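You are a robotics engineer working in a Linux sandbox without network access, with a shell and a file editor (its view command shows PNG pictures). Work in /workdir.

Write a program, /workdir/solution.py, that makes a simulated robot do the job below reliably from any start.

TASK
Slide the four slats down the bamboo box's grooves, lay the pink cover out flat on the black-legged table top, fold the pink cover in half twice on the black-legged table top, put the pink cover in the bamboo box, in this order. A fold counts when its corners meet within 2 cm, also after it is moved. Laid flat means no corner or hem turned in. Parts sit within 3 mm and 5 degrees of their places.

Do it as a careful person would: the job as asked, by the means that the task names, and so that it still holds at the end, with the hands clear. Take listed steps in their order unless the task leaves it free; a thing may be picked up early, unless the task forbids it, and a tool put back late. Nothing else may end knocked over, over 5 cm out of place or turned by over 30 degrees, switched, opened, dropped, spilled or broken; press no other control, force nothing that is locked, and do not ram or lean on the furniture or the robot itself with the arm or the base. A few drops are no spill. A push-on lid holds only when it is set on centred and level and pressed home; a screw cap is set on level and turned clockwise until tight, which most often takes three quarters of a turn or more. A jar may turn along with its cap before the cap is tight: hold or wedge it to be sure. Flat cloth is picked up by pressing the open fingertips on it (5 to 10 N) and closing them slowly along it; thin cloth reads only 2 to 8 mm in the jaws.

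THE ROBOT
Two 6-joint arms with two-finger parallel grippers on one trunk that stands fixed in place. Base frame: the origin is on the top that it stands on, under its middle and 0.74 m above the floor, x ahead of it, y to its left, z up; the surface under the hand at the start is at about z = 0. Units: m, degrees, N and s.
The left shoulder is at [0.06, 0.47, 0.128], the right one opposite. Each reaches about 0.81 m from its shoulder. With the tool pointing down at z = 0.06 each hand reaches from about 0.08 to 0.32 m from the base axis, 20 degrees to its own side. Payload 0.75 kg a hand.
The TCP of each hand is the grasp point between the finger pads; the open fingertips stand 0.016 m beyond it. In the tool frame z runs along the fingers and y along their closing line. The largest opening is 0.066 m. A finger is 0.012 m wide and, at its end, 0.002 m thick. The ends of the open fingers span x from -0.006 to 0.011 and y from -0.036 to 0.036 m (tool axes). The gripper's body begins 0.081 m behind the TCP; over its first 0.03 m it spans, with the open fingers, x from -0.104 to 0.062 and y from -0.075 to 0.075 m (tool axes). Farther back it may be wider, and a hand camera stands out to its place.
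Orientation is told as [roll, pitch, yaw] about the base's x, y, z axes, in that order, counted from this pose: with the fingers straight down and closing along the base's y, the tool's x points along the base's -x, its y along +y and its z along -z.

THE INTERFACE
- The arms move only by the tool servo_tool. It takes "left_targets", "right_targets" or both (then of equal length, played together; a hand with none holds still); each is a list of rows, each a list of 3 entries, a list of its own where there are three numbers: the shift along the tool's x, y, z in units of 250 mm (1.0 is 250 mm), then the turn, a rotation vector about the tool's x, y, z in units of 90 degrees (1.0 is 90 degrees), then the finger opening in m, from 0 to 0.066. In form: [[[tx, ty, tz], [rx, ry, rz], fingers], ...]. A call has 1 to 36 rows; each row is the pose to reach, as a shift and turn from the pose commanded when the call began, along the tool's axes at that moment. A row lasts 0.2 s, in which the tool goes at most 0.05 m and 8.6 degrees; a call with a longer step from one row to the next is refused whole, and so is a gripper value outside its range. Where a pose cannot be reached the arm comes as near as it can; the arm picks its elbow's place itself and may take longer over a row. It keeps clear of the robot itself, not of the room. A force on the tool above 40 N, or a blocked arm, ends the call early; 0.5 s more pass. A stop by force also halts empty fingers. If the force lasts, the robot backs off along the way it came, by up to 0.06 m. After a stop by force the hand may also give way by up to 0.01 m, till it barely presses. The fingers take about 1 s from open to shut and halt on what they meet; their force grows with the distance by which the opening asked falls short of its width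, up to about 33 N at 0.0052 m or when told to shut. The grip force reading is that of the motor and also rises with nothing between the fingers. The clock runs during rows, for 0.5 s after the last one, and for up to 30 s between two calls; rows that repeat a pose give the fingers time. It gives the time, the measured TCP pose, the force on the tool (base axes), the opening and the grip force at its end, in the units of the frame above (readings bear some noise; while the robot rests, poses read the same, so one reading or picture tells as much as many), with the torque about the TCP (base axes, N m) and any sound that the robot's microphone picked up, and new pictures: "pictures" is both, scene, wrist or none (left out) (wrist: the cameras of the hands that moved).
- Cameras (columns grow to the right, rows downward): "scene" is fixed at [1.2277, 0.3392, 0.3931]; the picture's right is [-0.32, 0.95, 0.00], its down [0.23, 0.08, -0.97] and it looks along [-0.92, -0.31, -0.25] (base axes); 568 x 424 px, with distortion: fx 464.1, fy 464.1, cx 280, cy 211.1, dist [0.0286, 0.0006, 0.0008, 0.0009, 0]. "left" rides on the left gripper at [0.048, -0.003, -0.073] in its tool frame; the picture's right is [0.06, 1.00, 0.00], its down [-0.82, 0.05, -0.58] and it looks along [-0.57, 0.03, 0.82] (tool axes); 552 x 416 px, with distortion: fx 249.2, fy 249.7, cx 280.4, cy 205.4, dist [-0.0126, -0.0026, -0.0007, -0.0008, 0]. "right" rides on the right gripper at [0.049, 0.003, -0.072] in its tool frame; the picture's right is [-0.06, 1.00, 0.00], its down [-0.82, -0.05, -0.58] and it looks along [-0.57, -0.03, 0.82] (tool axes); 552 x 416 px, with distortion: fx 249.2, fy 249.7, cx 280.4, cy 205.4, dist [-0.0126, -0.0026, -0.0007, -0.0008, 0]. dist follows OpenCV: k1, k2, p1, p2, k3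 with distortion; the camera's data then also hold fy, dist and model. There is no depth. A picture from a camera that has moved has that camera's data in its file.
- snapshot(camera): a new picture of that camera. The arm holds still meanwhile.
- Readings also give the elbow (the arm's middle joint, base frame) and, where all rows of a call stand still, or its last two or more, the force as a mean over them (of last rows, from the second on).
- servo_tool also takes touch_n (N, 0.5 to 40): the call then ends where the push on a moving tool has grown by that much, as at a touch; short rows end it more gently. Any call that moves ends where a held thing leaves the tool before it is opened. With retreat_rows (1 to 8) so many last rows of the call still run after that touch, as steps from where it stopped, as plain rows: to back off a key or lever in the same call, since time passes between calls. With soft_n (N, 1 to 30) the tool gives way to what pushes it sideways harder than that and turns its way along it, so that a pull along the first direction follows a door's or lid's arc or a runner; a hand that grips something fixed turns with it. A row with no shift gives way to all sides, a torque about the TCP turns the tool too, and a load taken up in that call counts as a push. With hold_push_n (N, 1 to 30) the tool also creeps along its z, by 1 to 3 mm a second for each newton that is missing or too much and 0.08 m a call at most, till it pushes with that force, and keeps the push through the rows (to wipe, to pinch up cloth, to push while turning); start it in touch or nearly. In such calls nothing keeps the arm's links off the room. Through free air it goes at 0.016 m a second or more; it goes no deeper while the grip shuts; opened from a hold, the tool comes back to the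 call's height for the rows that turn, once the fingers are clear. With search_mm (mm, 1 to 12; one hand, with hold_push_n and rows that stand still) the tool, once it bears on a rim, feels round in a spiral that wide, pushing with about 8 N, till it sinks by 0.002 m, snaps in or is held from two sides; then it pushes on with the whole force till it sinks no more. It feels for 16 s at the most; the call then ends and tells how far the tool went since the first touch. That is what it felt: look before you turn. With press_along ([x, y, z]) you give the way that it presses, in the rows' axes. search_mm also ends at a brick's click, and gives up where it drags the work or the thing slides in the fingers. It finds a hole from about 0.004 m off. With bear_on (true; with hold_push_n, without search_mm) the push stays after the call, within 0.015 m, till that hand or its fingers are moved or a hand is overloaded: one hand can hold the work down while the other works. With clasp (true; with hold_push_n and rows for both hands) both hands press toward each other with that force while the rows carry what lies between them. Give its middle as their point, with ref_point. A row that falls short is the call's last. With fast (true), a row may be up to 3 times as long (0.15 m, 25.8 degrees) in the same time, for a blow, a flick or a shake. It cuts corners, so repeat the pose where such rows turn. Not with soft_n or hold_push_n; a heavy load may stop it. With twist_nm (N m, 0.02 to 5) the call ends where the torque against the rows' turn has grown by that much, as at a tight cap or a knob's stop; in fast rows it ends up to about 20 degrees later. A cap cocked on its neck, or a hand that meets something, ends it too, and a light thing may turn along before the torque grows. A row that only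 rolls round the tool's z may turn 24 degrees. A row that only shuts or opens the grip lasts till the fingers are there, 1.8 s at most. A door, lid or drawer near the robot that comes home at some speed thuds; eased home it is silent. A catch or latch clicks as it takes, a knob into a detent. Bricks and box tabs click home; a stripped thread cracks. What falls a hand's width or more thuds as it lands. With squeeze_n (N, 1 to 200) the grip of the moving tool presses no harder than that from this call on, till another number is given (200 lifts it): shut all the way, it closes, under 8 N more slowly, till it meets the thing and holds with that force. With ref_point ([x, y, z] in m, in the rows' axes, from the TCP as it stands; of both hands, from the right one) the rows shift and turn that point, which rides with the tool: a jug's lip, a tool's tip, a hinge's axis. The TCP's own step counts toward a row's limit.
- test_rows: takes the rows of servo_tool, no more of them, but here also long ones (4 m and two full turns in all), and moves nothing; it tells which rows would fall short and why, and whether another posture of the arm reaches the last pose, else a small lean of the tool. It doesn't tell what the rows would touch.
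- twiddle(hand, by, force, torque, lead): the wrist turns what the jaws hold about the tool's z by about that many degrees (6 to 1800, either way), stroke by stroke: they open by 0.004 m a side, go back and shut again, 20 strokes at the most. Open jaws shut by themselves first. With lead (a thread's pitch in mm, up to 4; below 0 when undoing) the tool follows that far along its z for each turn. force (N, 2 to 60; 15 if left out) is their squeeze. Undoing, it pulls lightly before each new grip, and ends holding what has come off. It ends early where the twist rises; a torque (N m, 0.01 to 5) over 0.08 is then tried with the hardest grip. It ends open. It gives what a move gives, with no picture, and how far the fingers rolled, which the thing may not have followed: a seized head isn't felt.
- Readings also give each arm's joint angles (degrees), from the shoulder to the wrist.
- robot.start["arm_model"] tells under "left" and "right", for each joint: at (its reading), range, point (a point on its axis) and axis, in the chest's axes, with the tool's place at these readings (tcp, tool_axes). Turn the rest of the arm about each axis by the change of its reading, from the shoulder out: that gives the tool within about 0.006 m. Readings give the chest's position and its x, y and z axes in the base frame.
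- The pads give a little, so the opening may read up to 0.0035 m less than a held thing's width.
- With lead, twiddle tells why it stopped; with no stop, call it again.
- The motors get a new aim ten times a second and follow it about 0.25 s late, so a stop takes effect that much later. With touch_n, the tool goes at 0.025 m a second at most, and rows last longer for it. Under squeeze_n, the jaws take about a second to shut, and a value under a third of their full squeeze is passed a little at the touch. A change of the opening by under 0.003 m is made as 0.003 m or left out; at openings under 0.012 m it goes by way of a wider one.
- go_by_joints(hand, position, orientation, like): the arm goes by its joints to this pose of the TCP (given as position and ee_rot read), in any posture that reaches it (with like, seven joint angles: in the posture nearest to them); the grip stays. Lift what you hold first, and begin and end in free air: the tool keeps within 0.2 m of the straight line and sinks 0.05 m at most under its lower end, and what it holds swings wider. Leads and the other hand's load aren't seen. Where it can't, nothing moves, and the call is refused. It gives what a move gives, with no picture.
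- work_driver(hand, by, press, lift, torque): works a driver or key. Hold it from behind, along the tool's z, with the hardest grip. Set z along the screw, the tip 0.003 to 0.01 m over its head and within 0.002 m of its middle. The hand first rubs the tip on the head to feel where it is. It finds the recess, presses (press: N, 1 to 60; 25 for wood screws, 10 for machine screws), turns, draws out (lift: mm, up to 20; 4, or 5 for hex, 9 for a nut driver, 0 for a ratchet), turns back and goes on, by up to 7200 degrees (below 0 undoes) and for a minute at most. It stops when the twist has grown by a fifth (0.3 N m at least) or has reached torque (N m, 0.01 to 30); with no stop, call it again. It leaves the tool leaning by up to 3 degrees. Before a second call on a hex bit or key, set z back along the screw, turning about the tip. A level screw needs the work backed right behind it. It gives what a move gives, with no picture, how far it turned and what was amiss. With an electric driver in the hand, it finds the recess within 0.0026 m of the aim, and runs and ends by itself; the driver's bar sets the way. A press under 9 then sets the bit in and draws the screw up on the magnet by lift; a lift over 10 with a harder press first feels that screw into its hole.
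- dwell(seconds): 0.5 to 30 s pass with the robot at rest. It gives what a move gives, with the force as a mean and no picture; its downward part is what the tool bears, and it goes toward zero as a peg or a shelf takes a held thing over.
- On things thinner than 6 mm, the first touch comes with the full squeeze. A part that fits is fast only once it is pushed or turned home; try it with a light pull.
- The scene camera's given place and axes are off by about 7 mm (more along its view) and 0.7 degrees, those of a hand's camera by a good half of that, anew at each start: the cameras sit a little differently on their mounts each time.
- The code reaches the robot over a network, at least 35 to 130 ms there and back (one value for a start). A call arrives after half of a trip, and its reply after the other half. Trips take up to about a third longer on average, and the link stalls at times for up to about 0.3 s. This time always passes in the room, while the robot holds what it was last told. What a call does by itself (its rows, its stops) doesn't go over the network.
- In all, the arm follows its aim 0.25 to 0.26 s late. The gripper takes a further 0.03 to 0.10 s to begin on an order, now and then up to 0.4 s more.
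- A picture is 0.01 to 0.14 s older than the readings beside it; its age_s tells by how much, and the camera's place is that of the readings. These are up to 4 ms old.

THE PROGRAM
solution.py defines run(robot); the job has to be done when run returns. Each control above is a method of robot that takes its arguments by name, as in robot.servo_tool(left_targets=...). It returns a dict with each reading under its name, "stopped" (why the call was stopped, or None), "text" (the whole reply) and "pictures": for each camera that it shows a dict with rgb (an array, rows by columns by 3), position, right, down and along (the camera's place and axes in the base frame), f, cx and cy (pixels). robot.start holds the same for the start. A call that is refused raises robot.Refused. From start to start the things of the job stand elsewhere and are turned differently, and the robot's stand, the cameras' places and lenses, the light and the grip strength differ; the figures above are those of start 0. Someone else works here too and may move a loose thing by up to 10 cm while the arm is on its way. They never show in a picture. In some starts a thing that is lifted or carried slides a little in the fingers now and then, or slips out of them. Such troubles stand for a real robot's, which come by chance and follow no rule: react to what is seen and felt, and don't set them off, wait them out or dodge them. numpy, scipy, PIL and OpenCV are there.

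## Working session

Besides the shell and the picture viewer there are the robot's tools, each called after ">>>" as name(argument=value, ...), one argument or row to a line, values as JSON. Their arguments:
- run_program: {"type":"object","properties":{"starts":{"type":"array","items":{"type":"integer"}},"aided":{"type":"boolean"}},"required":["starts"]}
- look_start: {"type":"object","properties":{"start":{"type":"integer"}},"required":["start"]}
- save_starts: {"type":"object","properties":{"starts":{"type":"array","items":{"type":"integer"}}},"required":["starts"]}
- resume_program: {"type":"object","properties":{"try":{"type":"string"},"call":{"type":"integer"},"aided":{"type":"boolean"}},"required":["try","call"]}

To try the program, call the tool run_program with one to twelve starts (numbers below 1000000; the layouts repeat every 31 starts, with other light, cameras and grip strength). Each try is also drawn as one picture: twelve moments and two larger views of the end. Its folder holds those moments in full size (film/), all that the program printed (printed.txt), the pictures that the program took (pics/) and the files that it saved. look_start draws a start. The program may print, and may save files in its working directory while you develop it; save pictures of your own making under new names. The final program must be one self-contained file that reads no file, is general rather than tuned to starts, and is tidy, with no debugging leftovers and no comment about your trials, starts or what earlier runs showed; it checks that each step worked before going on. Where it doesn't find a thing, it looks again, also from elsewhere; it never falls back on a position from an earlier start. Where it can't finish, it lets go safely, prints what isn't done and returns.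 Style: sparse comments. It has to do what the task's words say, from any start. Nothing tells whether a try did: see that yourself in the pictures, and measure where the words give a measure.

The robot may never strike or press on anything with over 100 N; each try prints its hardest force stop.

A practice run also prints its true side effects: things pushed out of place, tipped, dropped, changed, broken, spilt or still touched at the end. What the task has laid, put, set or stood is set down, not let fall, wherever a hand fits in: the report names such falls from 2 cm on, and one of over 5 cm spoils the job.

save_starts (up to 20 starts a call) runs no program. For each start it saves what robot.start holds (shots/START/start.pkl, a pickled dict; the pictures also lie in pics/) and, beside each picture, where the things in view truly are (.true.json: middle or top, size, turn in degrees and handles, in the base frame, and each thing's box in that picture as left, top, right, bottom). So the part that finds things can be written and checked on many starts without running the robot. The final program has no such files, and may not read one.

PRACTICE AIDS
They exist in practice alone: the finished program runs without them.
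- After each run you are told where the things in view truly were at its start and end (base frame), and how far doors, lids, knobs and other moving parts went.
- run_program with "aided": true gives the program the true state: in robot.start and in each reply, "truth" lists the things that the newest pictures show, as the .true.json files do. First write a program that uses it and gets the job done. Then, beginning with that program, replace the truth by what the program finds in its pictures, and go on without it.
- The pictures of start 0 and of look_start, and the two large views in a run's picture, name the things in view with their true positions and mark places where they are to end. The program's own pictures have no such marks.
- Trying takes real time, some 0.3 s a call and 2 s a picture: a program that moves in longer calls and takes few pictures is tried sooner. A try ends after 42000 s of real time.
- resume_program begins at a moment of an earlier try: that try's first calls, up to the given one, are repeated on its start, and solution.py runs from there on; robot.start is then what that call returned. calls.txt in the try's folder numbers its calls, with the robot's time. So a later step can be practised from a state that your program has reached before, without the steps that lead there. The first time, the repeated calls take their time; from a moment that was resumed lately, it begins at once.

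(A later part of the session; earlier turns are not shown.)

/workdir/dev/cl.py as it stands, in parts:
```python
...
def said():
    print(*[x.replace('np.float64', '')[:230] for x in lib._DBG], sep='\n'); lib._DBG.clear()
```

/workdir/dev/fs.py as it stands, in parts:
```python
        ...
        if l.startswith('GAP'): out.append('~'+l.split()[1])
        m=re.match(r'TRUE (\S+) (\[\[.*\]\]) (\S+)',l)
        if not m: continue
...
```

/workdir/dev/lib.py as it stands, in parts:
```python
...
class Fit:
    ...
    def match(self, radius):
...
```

>>> run_program(
  starts=[121,122,123,124,125,126,127,128,129,130,131,132],
  aided=false,
)

```text
start 121: the program ran to its end; ended at 649 s after 320 calls; force stops 0; side effects: none; picture: runs/074_start121/film.png
truly, at the start (base frame, m): side slat middle [0.323, 0.357, 0.034], turned 1.0 degrees; side slat middle [0.324, 0.307, 0.034], turned 1.0 degrees; side slat middle [0.325, 0.257, 0.034], turned 1.0 degrees; side slat middle [0.326, 0.207, 0.034], turned 1.0 degrees; pink cover middle [0.355, -0.059, 0.021], its own corners [[0.281, 0.054, 0.04], [0.318, -0.106, 0.003], [0.369, -0.193, 0.003], [0.449, 0.079, 0.01]], 32% lying open; bamboo box top [0.305, -0.4, 0.009], turned 0.0 degrees; bamboo box middle [0.305, -0.4, 0.031], turned -90.0 degrees; yellow t-shirt middle [0.594, -0.5, 0.035], its own corners (two of the hem, then the upper outer ends) [[0.513, -0.495, 0.002], [0.589, -0.477, 0.001], [0.61, -0.598, 0.001], [0.533, -0.427, 0.003]], the middle of its top edge [0.686, -0.552, 0.002], 17% lying open; slat insert middle [0.324, 0.282, 0.012], turned -89.0 degrees
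truly, at the end (base frame, m): side slat middle [0.316, -0.279, 0.035], turned -177.0 degrees; side slat middle [0.447, -0.398, 0.035], turned -88.0 degrees; side slat middle [0.197, -0.41, 0.035], turned -88.0 degrees; side slat middle [0.328, -0.529, 0.035], turned -178.0 degrees; pink cover middle [0.324, -0.403, 0.023], its own corners [[0.243, -0.492, 0.012], [0.238, -0.487, 0.036], [0.226, -0.487, 0.024], [0.229, -0.491, 0.02]], 25% lying open; black-legged table top top [0.29, -0.05, 0.0], turned -90.0 degrees; bamboo box top [0.322, -0.404, 0.009], turned 2.0 degrees; bamboo box middle [0.322, -0.404, 0.031], turned -88.0 degrees; slat insert middle [0.324, 0.282, 0.012], turned -89.0 degrees; yellow t-shirt middle [0.594, -0.5, 0.035], its own corners (two of the hem, then the upper outer ends) [[0.513, -0.495, 0.002], [0.589, -0.477, 0.001], [0.61, -0.598, 0.001], [0.533, -0.427, 0.003]], the middle of its top edge [0.686, -0.552, 0.002], 17% lying open

start 122: the program ran to its end; ended at 706 s after 335 calls; force stops 0; side effects: none; picture: runs/074_start122/film.png
truly, at the start (base frame, m): side slat middle [0.357, 0.356, 0.034], turned 3.0 degrees; side slat middle [0.36, 0.306, 0.034], turned 3.0 degrees; side slat middle [0.363, 0.256, 0.034], turned 3.0 degrees; side slat middle [0.365, 0.206, 0.034], turned 3.0 degrees; pink cover middle [0.355, -0.059, 0.021], its own corners [[0.281, 0.054, 0.04], [0.318, -0.106, 0.003], [0.369, -0.193, 0.003], [0.449, 0.079, 0.01]], 32% lying open; bamboo box top [0.305, -0.4, 0.009], turned 0.0 degrees; slat insert middle [0.361, 0.281, 0.012], turned -87.0 degrees; bamboo box middle [0.305, -0.4, 0.031], turned -90.0 degrees; yellow t-shirt middle [0.594, -0.5, 0.035], its own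 corners (two of the hem, then the upper outer ends) [[0.513, -0.495, 0.002], [0.589, -0.477, 0.001], [0.61, -0.598, 0.001], [0.533, -0.427, 0.003]], the middle of its top edge [0.686, -0.552, 0.002], 17% lying open
truly, at the end (base frame, m): side slat middle [0.316, -0.276, 0.035], turned -179.0 degrees; side slat middle [0.442, -0.398, 0.035], turned -89.0 degrees; side slat middle [0.193, -0.403, 0.035], turned -89.0 degrees; side slat middle [0.321, -0.526, 0.035], turned -179.0 degrees; pink cover middle [0.317, -0.402, 0.02], its own corners [[0.225, -0.493, 0.022], [0.219, -0.485, 0.026], [0.232, -0.488, 0.036], [0.23, -0.49, 0.012]], 26% lying open; black-legged table top top [0.29, -0.05, 0.0], turned -90.0 degrees; bamboo box top [0.318, -0.401, 0.009], turned 1.0 degrees; bamboo box middle [0.318, -0.401, 0.031], turned -89.0 degrees; slat insert middle [0.361, 0.281, 0.012], turned -87.0 degrees; yellow t-shirt middle [0.594, -0.5, 0.035], its own corners (two of the hem, then the upper outer ends) [[0.513, -0.495, 0.002], [0.589, -0.477, 0.001], [0.61, -0.598, 0.001], [0.533, -0.427, 0.003]], the middle of its top edge [0.686, -0.552, 0.002], 17% lying open

start 123: the program ran to its end; ended at 1060 s after 501 calls; force stops 0; side effects: none; picture: runs/074_start123/film.png
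truly, at the start (base frame, m): side slat middle [0.307, 0.341, 0.034], turned 20.0 degrees; side slat middle [0.325, 0.295, 0.034], turned 20.0 degrees; side slat middle [0.342, 0.248, 0.034], turned 20.0 degrees; side slat middle [0.359, 0.201, 0.034], turned 20.0 degrees; pink cover middle [0.355, -0.059, 0.021], its own corners [[0.281, 0.054, 0.04], [0.318, -0.106, 0.003], [0.369, -0.193, 0.003], [0.449, 0.079, 0.01]], 32% lying open; bamboo box top [0.305, -0.4, 0.009], turned 0.0 degrees; bamboo box middle [0.305, -0.4, 0.031], turned -90.0 degrees; yellow t-shirt middle [0.594, -0.5, 0.035], its own corners (two of the hem, then the upper outer ends) [[0.513, -0.495, 0.002], [0.589, -0.477, 0.001], [0.61, -0.598, 0.001], [0.533, -0.427, 0.003]], the middle of its top edge [0.686, -0.552, 0.002], 17% lying open; slat insert middle [0.333, 0.271, 0.012], turned -70.0 degrees
truly, at the end (base frame, m): side slat middle [0.328, -0.275, 0.035], turned -180.0 degrees; side slat middle [0.454, -0.4, 0.035], turned -90.0 degrees; side slat middle [0.204, -0.401, 0.035], turned -90.0 degrees; side slat middle [0.33, -0.525, 0.035], turned -180.0 degrees; pink cover middle [0.325, -0.397, 0.022], its own corners [[0.234, -0.481, 0.026], [0.239, -0.484, 0.036], [0.235, -0.488, 0.012], [0.225, -0.478, 0.018]], 27% lying open; black-legged table top top [0.29, -0.05, 0.0], turned -90.0 degrees; bamboo box top [0.329, -0.4, 0.009], turned 0.0 degrees; bamboo box middle [0.329, -0.4, 0.031], turned -90.0 degrees; slat insert middle [0.33, 0.303, 0.012], turned -70.0 degrees; yellow t-shirt middle [0.594, -0.5, 0.035], its own corners (two of the hem, then the upper outer ends) [[0.513, -0.495, 0.002], [0.589, -0.477, 0.001], [0.61, -0.598, 0.001], [0.533, -0.427, 0.003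]], the middle of its top edge [0.686, -0.552, 0.002], 17% lying open

start 124: the program ran to its end; ended at 980 s after 486 calls; force stops 0; side effects: none; picture: runs/074_start124/film.png
truly, at the start (base frame, m): side slat middle [0.304, 0.346, 0.034], turned -12.0 degrees; side slat middle [0.293, 0.298, 0.034], turned -12.0 degrees; side slat middle [0.282, 0.249, 0.034], turned -12.0 degrees; side slat middle [0.271, 0.2, 0.034], turned -12.0 degrees; pink cover middle [0.355, -0.059, 0.021], its own corners [[0.281, 0.054, 0.04], [0.318, -0.106, 0.003], [0.369, -0.193, 0.003], [0.449, 0.079, 0.01]], 32% lying open; black-legged table top top [0.29, -0.05, 0.0], turned -90.0 degrees; bamboo box top [0.305, -0.4, 0.009], turned 0.0 degrees; bamboo box middle [0.305, -0.4, 0.031], turned -90.0 degrees; yellow t-shirt middle [0.594, -0.5, 0.035], its own corners (two of the hem, then the upper outer ends) [[0.513, -0.495, 0.002], [0.589, -0.477, 0.001], [0.61, -0.598, 0.001], [0.533, -0.427, 0.003]], the middle of its top edge [0.686, -0.552, 0.002], 17% lying open; slat insert middle [0.288, 0.273, 0.012], turned -102.0 degrees
truly, at the end (base frame, m): side slat middle [0.314, -0.276, 0.035], turned -179.0 degrees; side slat middle [0.442, -0.397, 0.035], turned -89.0 degrees; side slat middle [0.193, -0.403, 0.035], turned -89.0 degrees; side slat middle [0.321, -0.525, 0.035], turned -179.0 degrees; pink cover middle [0.319, -0.404, 0.022], its own corners [[0.232, -0.493, 0.012], [0.241, -0.494, 0.035], [0.225, -0.49, 0.023], [0.227, -0.495, 0.017]], 26% lying open; black-legged table top top [0.29, -0.05, 0.0], turned -90.0 degrees; bamboo box top [0.318, -0.4, 0.009], turned 1.0 degrees; bamboo box middle [0.318, -0.4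, 0.031], turned -89.0 degrees; slat insert middle [0.29, 0.303, 0.012], turned -102.0 degrees; yellow t-shirt middle [0.594, -0.5, 0.035], its own corners (two of the hem, then the upper outer ends) [[0.513, -0.495, 0.002], [0.589, -0.477, 0.001], [0.61, -0.598, 0.001], [0.533, -0.427, 0.003]], the middle of its top edge [0.686, -0.552, 0.002], 17% lying open

start 125: the program ran to its end; ended at 715 s after 379 calls; force stops 0; side effects: none; picture: runs/074_start125/film.png
truly, at the start (base frame, m): side slat middle [0.386, 0.354, 0.034], turned -4.0 degrees; side slat middle [0.383, 0.304, 0.034], turned -4.0 degrees; side slat middle [0.379, 0.254, 0.034], turned -4.0 degrees; side slat middle [0.376, 0.204, 0.034], turned -4.0 degrees; pink cover middle [0.355, -0.059, 0.021], its own corners [[0.281, 0.054, 0.04], [0.318, -0.106, 0.003], [0.369, -0.193, 0.003], [0.449, 0.079, 0.01]], 32% lying open; black-legged table top top [0.29, -0.05, 0.0], turned -90.0 degrees; bamboo box top [0.305, -0.4, 0.009], turned 0.0 degrees; bamboo box middle [0.305, -0.4, 0.031], turned -90.0 degrees; yellow t-shirt middle [0.594, -0.5, 0.035], its own corners (two of the hem, then the upper outer ends) [[0.513, -0.495, 0.002], [0.589, -0.477, 0.001], [0.61, -0.598, 0.001], [0.533, -0.427, 0.003]], the middle of its top edge [0.686, -0.552, 0.002], 17% lying open; slat insert middle [0.381, 0.279, 0.012], turned -94.0 degrees
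truly, at the end (base frame, m): side slat middle [0.334, -0.273, 0.035], turned 179.0 degrees; side slat middle [0.207, -0.394, 0.035], turned -91.0 degrees; side slat middle [0.456, -0.401, 0.035], turned -91.0 degrees; side slat middle [0.329, -0.523, 0.035], turned 178.0 degrees; pink cover middle [0.324, -0.395, 0.024], its own corners [[0.245, -0.487, 0.015], [0.25, -0.49, 0.039], [0.236, -0.488, 0.023], [0.245, -0.492, 0.023]], 25% lying open; black-legged table top top [0.29, -0.05, 0.0], turned -90.0 degrees; bamboo box top [0.331, -0.398, 0.009], turned -1.0 degrees; bamboo box middle [0.331, -0.398, 0.031], turned -91.0 degrees; slat insert middle [0.381, 0.289, 0.012], turned -94.0 degrees; yellow t-shirt middle [0.594, -0.5, 0.035], its own corners (two of the hem, then the upper outer ends) [[0.513, -0.495, 0.002], [0.589, -0.477, 0.001], [0.61, -0.598, 0.001], [0.533, -0.427, 0.003]], the middle of its top edge [0.686, -0.552, 0.002], 17% lying open

start 126: the program ran to its end; ended at 662 s after 333 calls; force stops 0; side effects: none; picture: runs/074_start126/film.png
truly, at the start (base frame, m): side slat middle [0.296, 0.347, 0.034], turned 19.0 degrees; side slat middle [0.313, 0.3, 0.034], turned 19.0 degrees; side slat middle [0.329, 0.252, 0.034], turned 19.0 degrees; side slat middle [0.345, 0.205, 0.034], turned 19.0 degrees; pink cover middle [0.355, -0.059, 0.021], its own corners [[0.281, 0.054, 0.04], [0.318, -0.106, 0.003], [0.369, -0.193, 0.003], [0.449, 0.079, 0.01]], 32% lying open; black-legged table top top [0.29, -0.05, 0.0], turned -90.0 degrees; bamboo box top [0.305, -0.4, 0.009], turned 0.0 degrees; bamboo box middle [0.305, -0.4, 0.031], turned -90.0 degrees; yellow t-shirt middle [0.594, -0.5, 0.035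], its own corners (two of the hem, then the upper outer ends) [[0.513, -0.495, 0.002], [0.589, -0.477, 0.001], [0.61, -0.598, 0.001], [0.533, -0.427, 0.003]], the middle of its top edge [0.686, -0.552, 0.002], 17% lying open; slat insert middle [0.321, 0.276, 0.012], turned -71.0 degrees
truly, at the end (base frame, m): side slat middle [0.319, -0.276, 0.035], turned -180.0 degrees; side slat middle [0.193, -0.401, 0.035], turned 90.0 degrees; side slat middle [0.443, -0.401, 0.035], turned -90.0 degrees; side slat middle [0.319, -0.526, 0.035], turned 180.0 degrees; pink cover middle [0.317, -0.401, 0.023], its own corners [[0.232, -0.49, 0.012], [0.232, -0.488, 0.033], [0.219, -0.486, 0.024], [0.221, -0.486, 0.018]], 26% lying open; black-legged table top top [0.29, -0.05, 0.0], turned -90.0 degrees; bamboo box top [0.318, -0.401, 0.009], turned 0.0 degrees; bamboo box middle [0.318, -0.401, 0.031], turned -90.0 degrees; slat insert middle [0.318, 0.307, 0.012], turned -72.0 degrees; yellow t-shirt middle [0.594, -0.5, 0.035], its own corners (two of the hem, then the upper outer ends) [[0.513, -0.495, 0.002], [0.589, -0.477, 0.001], [0.61, -0.598, 0.001], [0.533, -0.427, 0.003]], the middle of its top edge [0.686, -0.552, 0.002], 17% lying open

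start 127: the program ran to its end; ended at 1255 s after 596 calls; force stops 0; side effects: none; picture: runs/074_start127/film.png
truly, at the start (base frame, m): side slat middle [0.319, 0.346, 0.034], turned -3.0 degrees; side slat middle [0.317, 0.296, 0.034], turned -3.0 degrees; side slat middle [0.314, 0.246, 0.034], turned -3.0 degrees; side slat middle [0.312, 0.196, 0.034], turned -3.0 degrees; pink cover middle [0.355, -0.059, 0.021], its own corners [[0.281, 0.054, 0.04], [0.318, -0.106, 0.003], [0.369, -0.193, 0.003], [0.449, 0.079, 0.01]], 32% lying open; bamboo box top [0.305, -0.4, 0.009], turned 0.0 degrees; bamboo box middle [0.305, -0.4, 0.031], turned -90.0 degrees; yellow t-shirt middle [0.594, -0.5, 0.035], its own corners (two of the hem, then the upper outer ends) [[0.513, -0.495, 0.002], [0.589, -0.477, 0.001], [0.61, -0.598, 0.001], [0.533, -0.427, 0.003]], the middle of its top edge [0.686, -0.552, 0.002], 17% lying open; slat insert middle [0.316, 0.271, 0.012], turned -93.0 degrees
truly, at the end (base frame, m): side slat middle [0.311, -0.277, 0.035], turned -179.0 degrees; side slat middle [0.437, -0.401, 0.035], turned -89.0 degrees; side slat middle [0.187, -0.404, 0.035], turned -89.0 degrees; side slat middle [0.314, -0.527, 0.035], turned -180.0 degrees; pink cover middle [0.311, -0.406, 0.021], its own corners [[0.216, -0.498, 0.024], [0.219, -0.494, 0.018], [0.222, -0.498, 0.013], [0.231, -0.5, 0.035]], 26% lying open; black-legged table top top [0.29, -0.05, 0.0], turned -90.0 degrees; bamboo box top [0.312, -0.402, 0.009], turned 1.0 degrees; bamboo box middle [0.312, -0.402, 0.031], turned -89.0 degrees; slat insert middle [0.316, 0.271, 0.012], turned -93.0 degrees; yellow t-shirt middle [0.594, -0.5, 0.035],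 its own corners (two of the hem, then the upper outer ends) [[0.513, -0.495, 0.002], [0.589, -0.477, 0.001], [0.61, -0.598, 0.001], [0.533, -0.427, 0.003]], the middle of its top edge [0.686, -0.552, 0.002], 17% lying open

start 128: the program ran to its end; ended at 1042 s after 512 calls; force stops 0; side effects: none; picture: runs/074_start128/film.png
truly, at the start (base frame, m): side slat middle [0.367, 0.349, 0.034], turned -6.0 degrees; side slat middle [0.361, 0.299, 0.034], turned -6.0 degrees; side slat middle [0.356, 0.249, 0.034], turned -6.0 degrees; side slat middle [0.351, 0.2, 0.034], turned -6.0 degrees; pink cover middle [0.355, -0.059, 0.021], its own corners [[0.281, 0.054, 0.04], [0.318, -0.106, 0.003], [0.369, -0.193, 0.003], [0.449, 0.079, 0.01]], 32% lying open; bamboo box top [0.305, -0.4, 0.009], turned 0.0 degrees; slat insert middle [0.359, 0.274, 0.012], turned -96.0 degrees; bamboo box middle [0.305, -0.4, 0.031], turned -90.0 degrees; yellow t-shirt middle [0.594, -0.5, 0.035], its own corners (two of the hem, then the upper outer ends) [[0.513, -0.495, 0.002], [0.589, -0.477, 0.001], [0.61, -0.598, 0.001], [0.533, -0.427, 0.003]], the middle of its top edge [0.686, -0.552, 0.002], 17% lying open
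truly, at the end (base frame, m): side slat middle [0.311, -0.277, 0.035], turned -179.0 degrees; side slat middle [0.188, -0.405, 0.035], turned -89.0 degrees; side slat middle [0.438, -0.399, 0.035], turned -89.0 degrees; side slat middle [0.316, -0.527, 0.035], turned -179.0 degrees; pink cover middle [0.312, -0.398, 0.022], its own corners [[0.22, -0.476, 0.018], [0.218, -0.485, 0.026], [0.224, -0.492, 0.033], [0.228, -0.488, 0.013]], 26% lying open; black-legged table top top [0.29, -0.05, 0.0], turned -90.0 degrees; bamboo box top [0.313, -0.402, 0.009], turned 1.0 degrees; bamboo box middle [0.313, -0.402, 0.031], turned -89.0 degrees; slat insert middle [0.359, 0.287, 0.012], turned -96.0 degrees; yellow t-shirt middle [0.594, -0.5, 0.035], its own corners (two of the hem, then the upper outer ends) [[0.513, -0.495, 0.002], [0.589, -0.477, 0.001], [0.61, -0.598, 0.001], [0.533, -0.427, 0.003]], the middle of its top edge [0.686, -0.552, 0.002], 17% lying open

start 129: the program ran to its end; ended at 581 s after 293 calls; force stops 1, the hardest at 40 N; side effects: none; picture: runs/074_start129/film.png
truly, at the start (base frame, m): side slat middle [0.361, 0.353, 0.034], turned -9.0 degrees; side slat middle [0.353, 0.304, 0.034], turned -9.0 degrees; side slat middle [0.344, 0.254, 0.034], turned -9.0 degrees; side slat middle [0.336, 0.205, 0.034], turned -9.0 degrees; pink cover middle [0.355, -0.059, 0.021], its own corners [[0.281, 0.054, 0.04], [0.318, -0.106, 0.003], [0.369, -0.193, 0.003], [0.449, 0.079, 0.01]], 32% lying open; black-legged table top top [0.29, -0.05, 0.0], turned -90.0 degrees; bamboo box top [0.305, -0.4, 0.009], turned 0.0 degrees; bamboo box middle [0.305, -0.4, 0.031], turned -90.0 degrees; yellow t-shirt middle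 [0.594, -0.5, 0.035], its own corners (two of the hem, then the upper outer ends) [[0.513, -0.495, 0.002], [0.589, -0.477, 0.001], [0.61, -0.598, 0.001], [0.533, -0.427, 0.003]], the middle of its top edge [0.686, -0.552, 0.002], 17% lying open; slat insert middle [0.348, 0.279, 0.012], turned -99.0 degrees
truly, at the end (base frame, m): side slat middle [0.322, -0.28, 0.035], turned 180.0 degrees; side slat middle [0.447, -0.406, 0.035], turned -90.0 degrees; side slat middle [0.197, -0.405, 0.035], turned -90.0 degrees; side slat middle [0.323, -0.53, 0.035], turned 180.0 degrees; pink cover middle [0.32, -0.408, 0.022], its own corners [[0.236, -0.497, 0.012], [0.243, -0.504, 0.032], [0.229, -0.502, 0.023], [0.229, -0.498, 0.018]], 25% lying open; black-legged table top top [0.29, -0.05, 0.0], turned -90.0 degrees; bamboo box top [0.322, -0.405, 0.009], turned 0.0 degrees; bamboo box middle [0.322, -0.405, 0.031], turned -90.0 degrees; slat insert middle [0.348, 0.289, 0.012], turned -99.0 degrees; yellow t-shirt middle [0.594, -0.5, 0.035], its own corners (two of the hem, then the upper outer ends) [[0.513, -0.495, 0.002], [0.589, -0.477, 0.001], [0.61, -0.598, 0.001], [0.533, -0.427, 0.003]], the middle of its top edge [0.686, -0.552, 0.002], 17% lying open

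start 130: the program ran to its end; ended at 912 s after 430 calls; force stops 0; side effects: none; picture: runs/074_start130/film.png
truly, at the start (base frame, m): side slat middle [0.316, 0.343, 0.034], turned 3.0 degrees; side slat middle [0.319, 0.293, 0.034], turned 3.0 degrees; side slat middle [0.322, 0.243, 0.034], turned 3.0 degrees; side slat middle [0.324, 0.193, 0.034], turned 3.0 degrees; pink cover middle [0.355, -0.059, 0.021], its own corners [[0.281, 0.054, 0.04], [0.318, -0.106, 0.003], [0.369, -0.193, 0.003], [0.449, 0.079, 0.01]], 32% lying open; bamboo box top [0.305, -0.4, 0.009], turned 0.0 degrees; bamboo box middle [0.305, -0.4, 0.031], turned -90.0 degrees; slat insert middle [0.32, 0.268, 0.012], turned -87.0 degrees; yellow t-shirt middle [0.594, -0.5, 0.035], its own corners (two of the hem, then the upper outer ends) [[0.513, -0.495, 0.002], [0.589, -0.477, 0.001], [0.61, -0.598, 0.001], [0.533, -0.427, 0.003]], the middle of its top edge [0.686, -0.552, 0.002], 17% lying open
truly, at the end (base frame, m): side slat middle [0.316, -0.281, 0.035], turned -178.0 degrees; side slat middle [0.444, -0.402, 0.035], turned -88.0 degrees; side slat middle [0.194, -0.409, 0.035], turned -88.0 degrees; side slat middle [0.323, -0.53, 0.035], turned -178.0 degrees; pink cover middle [0.323, -0.405, 0.02], its own corners [[0.23, -0.498, 0.019], [0.224, -0.491, 0.027], [0.238, -0.487, 0.035], [0.239, -0.502, 0.013]], 26% lying open; black-legged table top top [0.29, -0.05, 0.0], turned -90.0 degrees; bamboo box top [0.32, -0.405, 0.009], turned 2.0 degrees; bamboo box middle [0.32, -0.405, 0.031], turned -88.0 degrees; slat insert middle [0.319, 0.281, 0.012], turned -87.0 degrees; yellow t-shirt middle [0.594, -0.5, 0.035], its own corners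 (two of the hem, then the upper outer ends) [[0.513, -0.495, 0.002], [0.589, -0.477, 0.001], [0.61, -0.598, 0.001], [0.533, -0.427, 0.003]], the middle of its top edge [0.686, -0.552, 0.002], 17% lying open

start 131: the program ran to its end; ended at 635 s after 309 calls; force stops 0; side effects: none; picture: runs/074_start131/film.png
truly, at the start (base frame, m): side slat middle [0.324, 0.357, 0.034], turned -5.0 degrees; side slat middle [0.32, 0.308, 0.034], turned -5.0 degrees; side slat middle [0.316, 0.258, 0.034], turned -5.0 degrees; side slat middle [0.312, 0.208, 0.034], turned -5.0 degrees; pink cover middle [0.355, -0.059, 0.021], its own corners [[0.281, 0.054, 0.04], [0.318, -0.106, 0.003], [0.369, -0.193, 0.003], [0.449, 0.079, 0.01]], 32% lying open; bamboo box top [0.305, -0.4, 0.009], turned 0.0 degrees; slat insert middle [0.318, 0.283, 0.012], turned -95.0 degrees; bamboo box middle [0.305, -0.4, 0.031], turned -90.0 degrees; yellow t-shirt middle [0.594, -0.5, 0.035], its own corners (two of the hem, then the upper outer ends) [[0.513, -0.495, 0.002], [0.589, -0.477, 0.001], [0.61, -0.598, 0.001], [0.533, -0.427, 0.003]], the middle of its top edge [0.686, -0.552, 0.002], 17% lying open
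truly, at the end (base frame, m): side slat middle [0.319, -0.278, 0.035], turned -180.0 degrees; side slat middle [0.195, -0.404, 0.035], turned -90.0 degrees; side slat middle [0.445, -0.402, 0.035], turned -90.0 degrees; side slat middle [0.321, -0.528, 0.035], turned -180.0 degrees; pink cover middle [0.319, -0.405, 0.021], its own corners [[0.236, -0.494, 0.012], [0.24, -0.499, 0.033], [0.226, -0.497, 0.023], [0.227, -0.496, 0.017]], 26% lying open; black-legged table top top [0.29, -0.05, 0.0], turned -90.0 degrees; bamboo box top [0.32, -0.403, 0.009], turned 0.0 degrees; bamboo box middle [0.32, -0.403, 0.031], turned -90.0 degrees; slat insert middle [0.318, 0.282, 0.012], turned -95.0 degrees; yellow t-shirt middle [0.594, -0.5, 0.035], its own corners (two of the hem, then the upper outer ends) [[0.513, -0.495, 0.002], [0.589, -0.477, 0.001], [0.61, -0.598, 0.001], [0.533, -0.427, 0.003]], the middle of its top edge [0.686, -0.552, 0.002], 17% lying open

start 132: the program ran to its end; ended at 797 s after 387 calls; force stops 0; side effects: none; picture: runs/074_start132/film.png
truly, at the start (base frame, m): side slat middle [0.313, 0.353, 0.034], turned 14.0 degrees; side slat middle [0.325, 0.304, 0.034], turned 14.0 degrees; side slat middle [0.336, 0.256, 0.034], turned 14.0 degrees; side slat middle [0.348, 0.207, 0.034], turned 14.0 degrees; pink cover middle [0.355, -0.059, 0.021], its own corners [[0.281, 0.054, 0.04], [0.318, -0.106, 0.003], [0.369, -0.193, 0.003], [0.449, 0.079, 0.01]], 32% lying open; black-legged table top top [0.29, -0.05, 0.0], turned -90.0 degrees; bamboo box top [0.305, -0.4, 0.009], turned 0.0 degrees; slat insert middle [0.331, 0.28, 0.012], turned -76.0 degrees; bamboo box middle [0.305, -0.4, 0.031],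 turned -90.0 degrees; yellow t-shirt middle [0.594, -0.5, 0.035], its own corners (two of the hem, then the upper outer ends) [[0.513, -0.495, 0.002], [0.589, -0.477, 0.001], [0.61, -0.598, 0.001], [0.533, -0.427, 0.003]], the middle of its top edge [0.686, -0.552, 0.002], 17% lying open
truly, at the end (base frame, m): side slat middle [0.321, -0.281, 0.035], turned -180.0 degrees; side slat middle [0.197, -0.405, 0.035], turned -90.0 degrees; side slat middle [0.447, -0.405, 0.035], turned -90.0 degrees; side slat middle [0.323, -0.531, 0.035], turned -180.0 degrees; pink cover middle [0.325, -0.408, 0.02], its own corners [[0.226, -0.495, 0.016], [0.224, -0.489, 0.023], [0.236, -0.489, 0.032], [0.237, -0.497, 0.012]], 27% lying open; black-legged table top top [0.29, -0.05, 0.0], turned -90.0 degrees; bamboo box top [0.322, -0.405, 0.009], turned 0.0 degrees; bamboo box middle [0.322, -0.405, 0.031], turned -90.0 degrees; slat insert middle [0.33, 0.295, 0.012], turned -77.0 degrees; yellow t-shirt middle [0.594, -0.5, 0.035], its own corners (two of the hem, then the upper outer ends) [[0.513, -0.495, 0.002], [0.589, -0.477, 0.001], [0.61, -0.598, 0.001], [0.533, -0.427, 0.003]], the middle of its top edge [0.686, -0.552, 0.002], 17% lying open
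```

```bash
cd /workdir && cp solution.py old/final_v2.py && ls runs/074_start121 && cat > /tmp/c.py <<'E'
import numpy as np, itertools
C={121:[[0.243,-0.492,0.012],[0.238,-0.487,0.036],[0.226,-0.487,0.024],[0.229,-0.491,0.02]],
122:[[0.225,-0.493,0.022],[0.219,-0.485,0.026],[0.232,-0.488,0.036],[0.23,-0.49,0.012]],
123:[[0.234,-0.481,0.026],[0.239,-0.484,0.036],[0.235,-0.488,0.012],[0.225,-0.478,0.018]],
124:[[0.232,-0.493,0.012],[0.241,-0.494,0.035],[0.225,-0.49,0.023],[0.227,-0.495,0.017]],
125:[[0.245,-0.487,0.015],[0.25,-0.49,0.039],[0.236,-0.488,0.023],[0.245,-0.492,0.023]],
126:[[0.232,-0.49,0.012],[0.232,-0.488,0.033],[0.219,-0.486,0.024],[0.221,-0.486,0.018]],
127:[[0.216,-0.498,0.024],[0.219,-0.494,0.018],[0.222,-0.498,0.013],[0.231,-0.5,0.035]],
128:[[0.22,-0.476,0.018],[0.218,-0.485,0.026],[0.224,-0.492,0.033],[0.228,-0.488,0.013]],
129:[[0.236,-0.497,0.012],[0.243,-0.504,0.032],[0.229,-0.502,0.023],[0.229,-0.498,0.018]],
130:[[0.23,-0.498,0.019],[0.224,-0.491,0.027],[0.238,-0.487,0.035],[0.239,-0.502,0.013]],
131:[[0.236,-0.494,0.012],[0.24,-0.499,0.033],[0.226,-0.497,0.023],[0.227,-0.496,0.017]],
132:[[0.226,-0.495,0.016],[0.224,-0.489,0.023],[0.236,-0.489,0.032],[0.237,-0.497,0.012]]}
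for k,c in C.items():
    c=np.array(c)*1e3
    print(k, 'level %.1f'%max(np.linalg.norm((a-b)[:2]) for a,b in itertools.combinations(c,2)), '3d %.1f'%max(np.linalg.norm((a-b)) for a,b in itertools.combinations(c,2)), 'from mean 3d %.1f'%np.linalg.norm(c-c.mean(0),axis=1).max(), 'ring', [round(float(np.linalg.norm(c[i]-c[i-1])),1) for i in range(4)])
E
python3 /tmp/c.py; cat runs/074_start*/printed.txt
```

```text
calls.txt
film
film.png
pics
printed.txt
solution.py
121 level 17.7 3d 25.0 from mean 3d 14.5 ring [16.2, 25.0, 17.0, 6.4]
122 level 13.3 3d 24.2 from mean 3d 13.2 ring [11.6, 10.8, 16.7, 24.2]
123 level 15.2 3d 24.7 from mean 3d 14.3 ring [12.4, 11.6, 24.7, 15.4]
124 level 16.5 3d 24.7 from mean 3d 16.5 ring [7.3, 24.7, 20.4, 8.1]
125 level 14.1 3d 24.7 from mean 3d 15.2 ring [9.4, 24.7, 21.4, 9.8]
126 level 13.6 3d 21.1 from mean 3d 12.8 ring [13.2, 21.1, 15.9, 6.3]
127 level 15.1 3d 23.9 from mean 3d 15.6 ring [18.7, 7.8, 7.1, 23.9]
128 level 16.5 3d 22.3 from mean 3d 12.6 ring [15.3, 12.2, 11.6, 20.8]
129 level 15.2 3d 22.3 from mean 3d 14.4 ring [9.3, 22.3, 16.8, 6.4]
130 level 18.6 3d 26.6 from mean 3d 14.7 ring [11.5, 12.2, 16.6, 26.6]
131 level 14.1 3d 22.0 from mean 3d 14.3 ring [10.5, 22.0, 17.3, 6.2]
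132 level 15.3 3d 21.6 from mean 3d 12.9 ring [11.9, 9.4, 15.0, 21.6]
```

View /workdir/runs/074_start129/film.png

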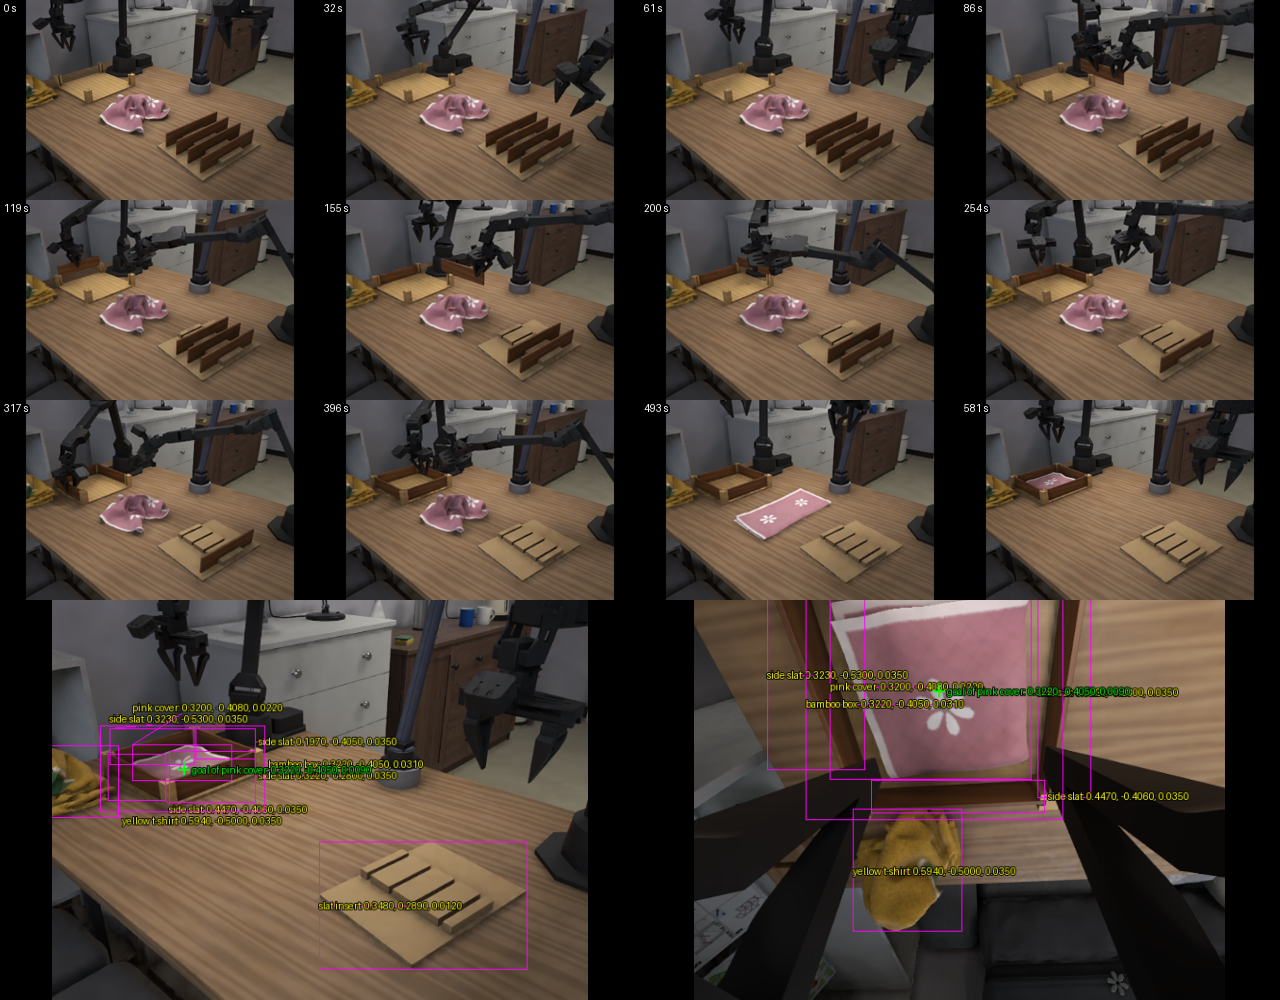

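```bash
cd /workdir && cat > /tmp/z.py <<'E'
import glob,re,ast,numpy as np
A={}
for f in glob.glob('runs/0[67]*/dbg.txt'):
    for l in open(f):
        l=l.replace('np.float64','')
        m=re.match(r'TRUE (\S+) (\[\[.*\]\]) (\S+)',l)
        if m:
            try: c=np.array(ast.literal_eval(m[2]))
            except Exception: continue
            if c.shape==(4,3): A.setdefault(re.sub(r'flat\d+','flat',m[1]),[]).append(np.sort(c[:,2]))
for k,v in A.items():
    v=np.array(v); print(k,len(v),'median',np.median(v,0),'p10',np.percentile(v,10,0),'top-bottom pct',np.percentile(v[:,3]-v[:,0],[0,10,25,50,75,90]))
E
python3 /tmp/z.py; grep -n -i "stop\|limit" runs/074_start129/calls.txt | head; ls exp
```

```text
a 1 median [12. 17. 22. 36.] p10 [12. 17. 22. 36.] top-bottom pct [24. 24. 24. 24. 24. 24.]
end 20 median [12. 18. 23. 34.] p10 [12.  16.  19.9 31.9] top-bottom pct [18.   19.   20.75 22.   24.   24.1 ]
flat 195 median [ 3.  3.  9. 20.] p10 [3. 3. 3. 7.] top-bottom pct [ 0.   4.   7.  17.  27.5 37. ]
m1 1 median [12. 17. 22. 36.] p10 [12. 17. 22. 36.] top-bottom pct [24. 24. 24. 24. 24. 24.]
m2 1 median [12. 17. 22. 36.] p10 [12. 17. 22. 36.] top-bottom pct [24. 24. 24. 24. 24. 24.]
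m3 1 median [12. 17. 22. 36.] p10 [12. 17. 22. 36.] top-bottom pct [24. 24. 24. 24. 24. 24.]
m4 1 median [12. 17. 22. 36.] p10 [12. 17. 22. 36.] top-bottom pct [24. 24. 24. 24. 24. 24.]
m5 1 median [12. 17. 22. 36.] p10 [12. 17. 22. 36.] top-bottom pct [24. 24. 24. 24. 24. 24.]
m6 1 median [12. 17. 22. 36.] p10 [12. 17. 22. 36.] top-bottom pct [24. 24. 24. 24. 24. 24.]
m7 1 median [12. 20. 25. 39.] p10 [12. 20. 25. 39.] top-bottom pct [27. 27. 27. 27. 27. 27.]
m8 1 median [171. 171. 412. 433.] p10 [171. 171. 412. 433.] top-bottom pct [262. 262. 262. 262. 262. 262.]
fetch 1 median [171. 171. 411. 432.] p10 [171. 171. 411. 432.] top-bottom pct [261. 261. 261. 261. 261. 261.]
m9 1 median [ 3.  3.  8. 11.] p10 [ 3.  3.  8. 11.] top-bottom pct [8. 8. 8. 8. 8. 8.]
m10 1 median [ 3.  3.  9. 11.] p10 [ 3.  3.  9. 11.] top-bottom pct [8. 8. 8. 8. 8. 8.]
m11 1 median [ 3.  3. 11. 11.] p10 [ 3.  3. 11. 11.] top-bottom pct [8. 8. 8. 8. 8. 8.]
fold1 35 median [ 3.  4. 10. 17.] p10 [3.  3.  7.4 9.4] top-bottom pct [ 5.   6.4 11.  14.  15.  16. ]
turned 21 median [ 3.  5. 11. 17.] p10 [ 3.  3.  8. 10.] top-bottom pct [ 5.  7. 13. 14. 14. 15.]
fold2 21 median [ 3. 10. 15. 26.] p10 [ 3.  8. 14. 23.] top-bottom pct [18. 18. 21. 23. 23. 24.]
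w 2 median [2.5 3.  7.  9.5] p10 [2.1 3.  6.2 6.7] top-bottom pct [ 3.   3.8  5.   7.   9.  10.2]
at 1 median [ 3.  3. 10. 40.] p10 [ 3.  3. 10. 40.] top-bottom pct [37. 37. 37. 37. 37. 37.]
c0.py
c1.py
c2.py
c3.py
c4.py
c5.py
c6.py
c7.py
c8.py
c9.py
d0.py
d1.py
d2.py
e0.py
e1.py
f0.py
f1.py
f2.py
full.py
g1.py
g2.py
g3.py
g4.py
h0.py
h1.py
i1.py
i2.py
i3.py
inject.py
loop.py
loop2.py
none.py
p1.py
r115.py
r117.py
same.py
self.py
slats.py
tstow.py
where.py
```

```bash
cd /workdir && cat > dev/zs.py <<'E'
import glob,re,ast,numpy as np,sys
for d in sorted([x for p in sys.argv[1].split(',') for x in glob.glob(f'/workdir/runs/{p}*')]):
    o=None; out=[]
    try: L=open(d+'/dbg.txt').readlines()
    except Exception: continue
    for l in L:
        l=l.replace('np.float64','')
        m=re.match(r'TRUE (\S+) (\[\[.*\]\]) (\S+)',l)
        if not m: continue
        tag,c=m[1],np.array(ast.literal_eval(m[2]))
        if tag.startswith('flat'):
            if len(out)>1: print(d.split('/')[-1],*out)
            mm=c.mean(0); o=np.argsort([(np.degrees(np.arctan2(*(p-mm)[1::-1]))-90)%360 for p in c])
            out=['own %s flat %s'%(o,c[o,2].astype(int))]
        elif o is not None and tag in('fold1','turned','fold2','end'):
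            out.append('%s %s'%(tag,c[o,2].astype(int)))
    if len(out)>1: print(d.split('/')[-1],*out)
E
python3 dev/zs.py 073,066,065,064; cat exp/p1.py
```

```text
073_start84 own [0 1 2 3] flat [13  3  4  3] fold1 [10  3 11 16] turned [10  3 11 17] fold2 [ 6 27 17 12] end [13 34 25 19]
073_start84 own [2 1 0 3] flat [10  3  3  6] fold1 [ 9  3 21  9]
073_start84 own [1 0 3 2] flat [ 3  3  3 14] fold1 [ 3  3 20  8]
073_start84 own [1 0 3 2] flat [3 3 3 7] fold1 [ 3  3 19  9]
073_start84 own [1 0 3 2] flat [3 3 6 7] fold1 [ 3  3 19  9] turned [ 3  3 18  9] fold2 [ 3 26 11  9] end [12 31 18 18]
073_start85 own [0 1 2 3] flat [6 3 3 3] fold1 [ 4  3  3 11]
073_start85 own [3 2 1 0] flat [3 4 7 3] fold1 [ 3  4  8 19] turned [ 3  4  8 19] fold2 [ 3 30 16  9]
073_start85 own [0 1 2 3] flat [ 6  4  5 14] fold1 [3 4 3 9]
073_start85 own [3 0 1 2] flat [ 3 19  3  6] fold1 [ 3  8 17 11] turned [ 3  7 17 10] fold2 [ 3 22 15 10] end [12 36 25 20]
073_start85 own [2 3 0 1] flat [3 5 5 5] fold1 [ 3  4 13 12]
073_start86 own [0 1 2 3] flat [7 4 3 3] fold1 [ 5  3 16 17] turned [ 5  3 16 18] fold2 [ 3 26 16 10] end [12 33 22 18]
073_start86 own [3 2 1 0] flat [15  7  3  3] fold1 [10  7 19 21] turned [10  7 19 21] fold2 [ 5 27 15 11] end [12 32 19 18]
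073_start90 own [0 1 2 3] flat [8 3 3 3] fold1 [ 4  3 16 15] turned [ 4  3 16 15] fold2 [ 3 26 14  9] end [12 35 22 16]
073_start90 own [0 1 2 3] flat [ 3  3 11 12] fold1 [3 3 9 9] turned [3 3 9 9] fold2 [ 3 25 18  8] end [12 34 28 14]
073_start90 own [0 1 2 3] flat [12  3  3  3] fold1 [ 5  3 17 11] turned [ 5  3 17 11] fold2 [ 4 26 15  9] end [12 33 22 16]
073_start91 own [0 1 2 3] flat [8 4 7 3] fold1 [ 4  4 17 15] turned [ 4  3 17 15] fold2 [ 3 26 16 10] end [12 35 23 18]
073_start91 own [3 2 1 0] flat [ 3  9 11  5] fold1 [ 3  8  8 10] turned [ 3  8  8 10] fold2 [ 3 21 15  9]
073_start91 own [0 3 2 1] flat [3 3 7 4] fold1 [ 4  3 18 14]
073_start91 own [3 2 1 0] flat [4 4 3 8] fold1 [ 3  4 20  9] turned [ 3  4 21  9] fold2 [ 3 27 14  9] end [12 37 23 17]
073_start91 own [0 1 2 3] flat [ 3  3 12  3] fold1 [ 3  3  9 17] turned [ 3  3  9 17] fold2 [ 3 26 15 13] end [13 37 23 23]
073_start92 own [0 1 2 3] flat [9 4 6 3] fold1 [ 5  4 11 17] turned [ 5  4 11 17] fold2 [ 3 27 14  9] end [13 35 22 17]
073_start92 own [2 1 0 3] flat [3 4 3 3] fold1 [ 4  4 19 17]
073_start92 own [2 1 0 3] flat [4 4 6 3] fold1 [ 4  4 10 16] turned [ 4  4 10 15] fold2 [ 4 25 15 11] end [12 31 23 18]
073_start93 own [0 1 2 3] flat [10  3  7  3] fold1 [ 6  3 11 15]
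073_start93 own [0 1 2 3] flat [9 5 3 3] fold1 [ 7  5 18 17] turned [ 6  5 18 17] fold2 [ 4 27 15 10] end [12 36 22 17]
073_start93 own [0 1 2 3] flat [ 3  3 10 12] fold1 [ 3  3 12  9] turned [ 3  3 12  9] fold2 [ 3 28 14  8] end [12 34 20 17]
073_start94 own [0 1 2 3] flat [9 3 4 3] fold1 [ 5  4 14 19] turned [ 5  4 14 17] fold2 [ 4 26 15 11] end [12 33 23 18]
073_start94 own [1 0 3 2] flat [ 9  3 13 21] fold1 [ 6  3  9 11]
073_start94 own [1 0 3 2] flat [9 3 4 8] fold1 [ 4  3 15  8]
073_start94 own [2 3 0 1] flat [ 3  3 13 14] fold1 [3 3 3 8]
073_start94 own [1 0 3 2] flat [ 3  3 11 12] fold1 [3 3 8 7] turned [3 3 8 7] fold2 [ 3 27 16  8] end [14 39 31 16]
def stack(rig, tag):
    rig.robot.snapshot(camera='scene')
    c = truth_now() * 1e3; c = c[np.argsort(c[:, 2])]
    print(tag, 'z', c[:, 2].round().astype(int).tolist(), 'xy', (c[1:, :2] - c[0, :2]).round().astype(int).tolist(), '3d %.1f' % np.linalg.norm(c[:, None] - c, axis=2).max())
    return c / 1e3
def go(rig, site, extra):
    cloth = Cloth(rig, site); cloth.lane = extra['lane']; arm = cloth.taker
    rig.move({cloth.giver: cloth.giver.rest})
    c = stack(rig, 'start')
    for inset, push in ((0.0, 5), (0.0, 15), (0.02, 10), (0.045, 10), (0.0, 25)):
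        p = flat(c[3]) + (inset + 0.004) * unit((1, 1, 0))
        T = lambda z: reaching(arm, p + z * UP, 45)
        rig.move({arm: [T(0.1), T(0.045)]}, grip=0.0); rig.settle({arm: T(0.045)}, 0.0015, tries=3)
        rig.move({arm: T(0.022)}, step=0.004)
        rig.move({arm: T(0.022)}, hold=12, trust=0, hold_push_n=push)
        stack(rig, '  under %.0f' % (carry(arm.pose, (0, 0, TIP))[2] * 1e3))
        rig.move({arm: T(0.08)}, step=0.006, hold=3)
        c = stack(rig, 'pat %g %g' % (inset, push))
```

```bash
cd /workdir && cat dev/resume.py; cat dev/build.sh; cat exp/loop.py; cat exp/none.py; ls dev; ls runs/073_start90 | head -50; grep -n "^MARK" runs/073_start90/dbg.txt | cut -c1-80
```

```text
"""resume.py RUN MARK exp.py : builds solution.py that restores the mark and calls go(rig, site, extra) of exp.py"""
import sys,pickle,base64,subprocess
run,m,exp=sys.argv[1:4]
st=pickle.load(open(f'/workdir/runs/{run}/marks.pkl','rb'))[m]
open('/tmp/extra.py','w').write(open(exp).read()+f'''
import pickle as _p, base64 as _b
_ST = _p.loads(_b.b64decode({base64.b64encode(pickle.dumps(st))!r}))
_BASE = {st['call']}
def run(robot):
    rig, site = restore(robot, _ST)
    go(rig, site, _ST['extra'])
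''')
subprocess.run(['/workdir/dev/build.sh','/tmp/extra.py']); print('try',run,'call',st['call'])
#!/bin/bash
# build.sh [final | extra.py]
cd /workdir
if [ "$1" = final ]; then cat src/*.py | grep -v '#D$' > solution.py
else cat src/*.py $1 dev/hook.py > solution.py; fi
python3 -m py_compile solution.py; cat src/*.py dev/hook.py > dev/lib.py
_look0 = Cloth.look
def _look(self, z):
    self.looks = getattr(self, 'looks', 0) + 1
    if self.looks > 70: raise Failed('enough')
    c = _look0(self, z); log('BOXAT', [(t['centre'][:2], t['yaw']) for t in truth('bamboo box')]); return c
Cloth.look = _look
def run(robot):
    globals()['peek'] = lambda *a, **k: None
    rig = Rig(robot); site = Site(rig); site.survey()
    Slats(rig, site).run(); mark('slats', rig, site)
    cloth = Cloth(rig, site)
    for cycle in range(2):
        cloth.limit = 0.018; log('VARIANT', cycle)
        cloth.run(); cloth.make_room = lambda: None
    rig.park()

40_slats_v1.txt
al0.py
al1.py
al2.py
al_a.pkl
al_b.pkl
an1.py
an2.py
an3.py
base0.py
bi.py
build.sh
c.sh
cal.pkl
cal1.pkl
cal_010_1.pkl
cal_010_15.pkl
cal_010_2.pkl
cal_010_9.pkl
cases_011_start1.pkl
cases_011_start15.pkl
cases_011_start2.pkl
cases_011_start9.pkl
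cases_012_start15.pkl
cases_012_start2.pkl
cases_012_start3.pkl
cases_012_start4.pkl
cases_012_start5.pkl
cases_012_start6.pkl
cg.py
cl.py
crop.py
e1.py
e2.py
e3.py
e4.py
e5.py
ed.py
f1.py
f2.py
fd.py
fs.py
hid.py
hook.py
hull.py
hunt.py
kin0.py
l.sh
lib.py
lint.py
m.png
m2.png
m_left.png
m_right.png
mc.py
mont.py
mv.py
plot.py
r.sh
replay.py
resume.py
resume2.py
rl.sh
ro.py
sd.py
sl.py
sl2.py
so.py
ss.py
st.py
state.py
t1.py
t10.py
t11.py
t12.py
t13.py
t14.py
t15.py
t16.py
t17.py
t18.py
t19.py
t2.py
t20.py
t21.py
t22.py
t23.py
t24.py
t3.py
t30.py
t31.py
t32.py
t33.py
t34.py
t4.py
t40.py
t41.py
t42.py
t43.py
t44.py
t45.py
t46.py
t47.py
t5.py
t6.py
t7.py
t8.py
t9.py
tops.sh
ts.py
util.py
v.sh
vis0.py
zs.py
calls.txt
d_044_box.png
d_046_rack.png
d_053_pass.png
d_067_box.png
d_067_watch.png
d_072_box.png
d_072_watch.png
d_074_box.png
d_074_watch.png
d_076_box.png
d_076_watch.png
d_078_box.png
d_078_watch.png
d_080_box.png
d_080_watch.png
d_082_box.png
d_082_watch.png
d_084_box.png
d_084_watch.png
d_088_box.png
d_090_box.png
d_092_rack.png
d_100_pass.png
d_114_box.png
d_114_watch.png
d_119_box.png
d_119_watch.png
d_121_box.png
d_121_watch.png
d_123_box.png
d_123_watch.png
d_125_box.png
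d_125_watch.png
d_127_box.png
d_127_watch.png
d_129_box.png
d_129_watch.png
d_131_box.png
d_131_watch.png
d_134_box.png
d_136_box.png
d_138_rack.png
d_147_pass.png
d_157_box.png
d_157_watch.png
d_161_box.png
d_161_watch.png
d_163_box.png
d_163_watch.png
402:MARK slats 225
410:MARK flat0 228
436:MARK flat1 242
459:MARK fold1 255
476:MARK turned 265
508:MARK fold2 285
544:MARK end 307
554:MARK flat1 312
575:MARK flat1 323
602:MARK flat2 338
624:MARK flat2 353
651:MARK flat3 368
678:MARK flat4 383
702:MARK fold1 397
719:MARK turned 407
751:MARK fold2 427
787:MARK end 449
798:MARK flat4 454
819:MARK flat4 465
843:MARK flat4 479
862:MARK flat4 491
885:MARK flat4 504
912:MARK flat5 519
936:MARK fold1 533
953:MARK turned 543
985:MARK fold2 563
1020:MARK end 584
```

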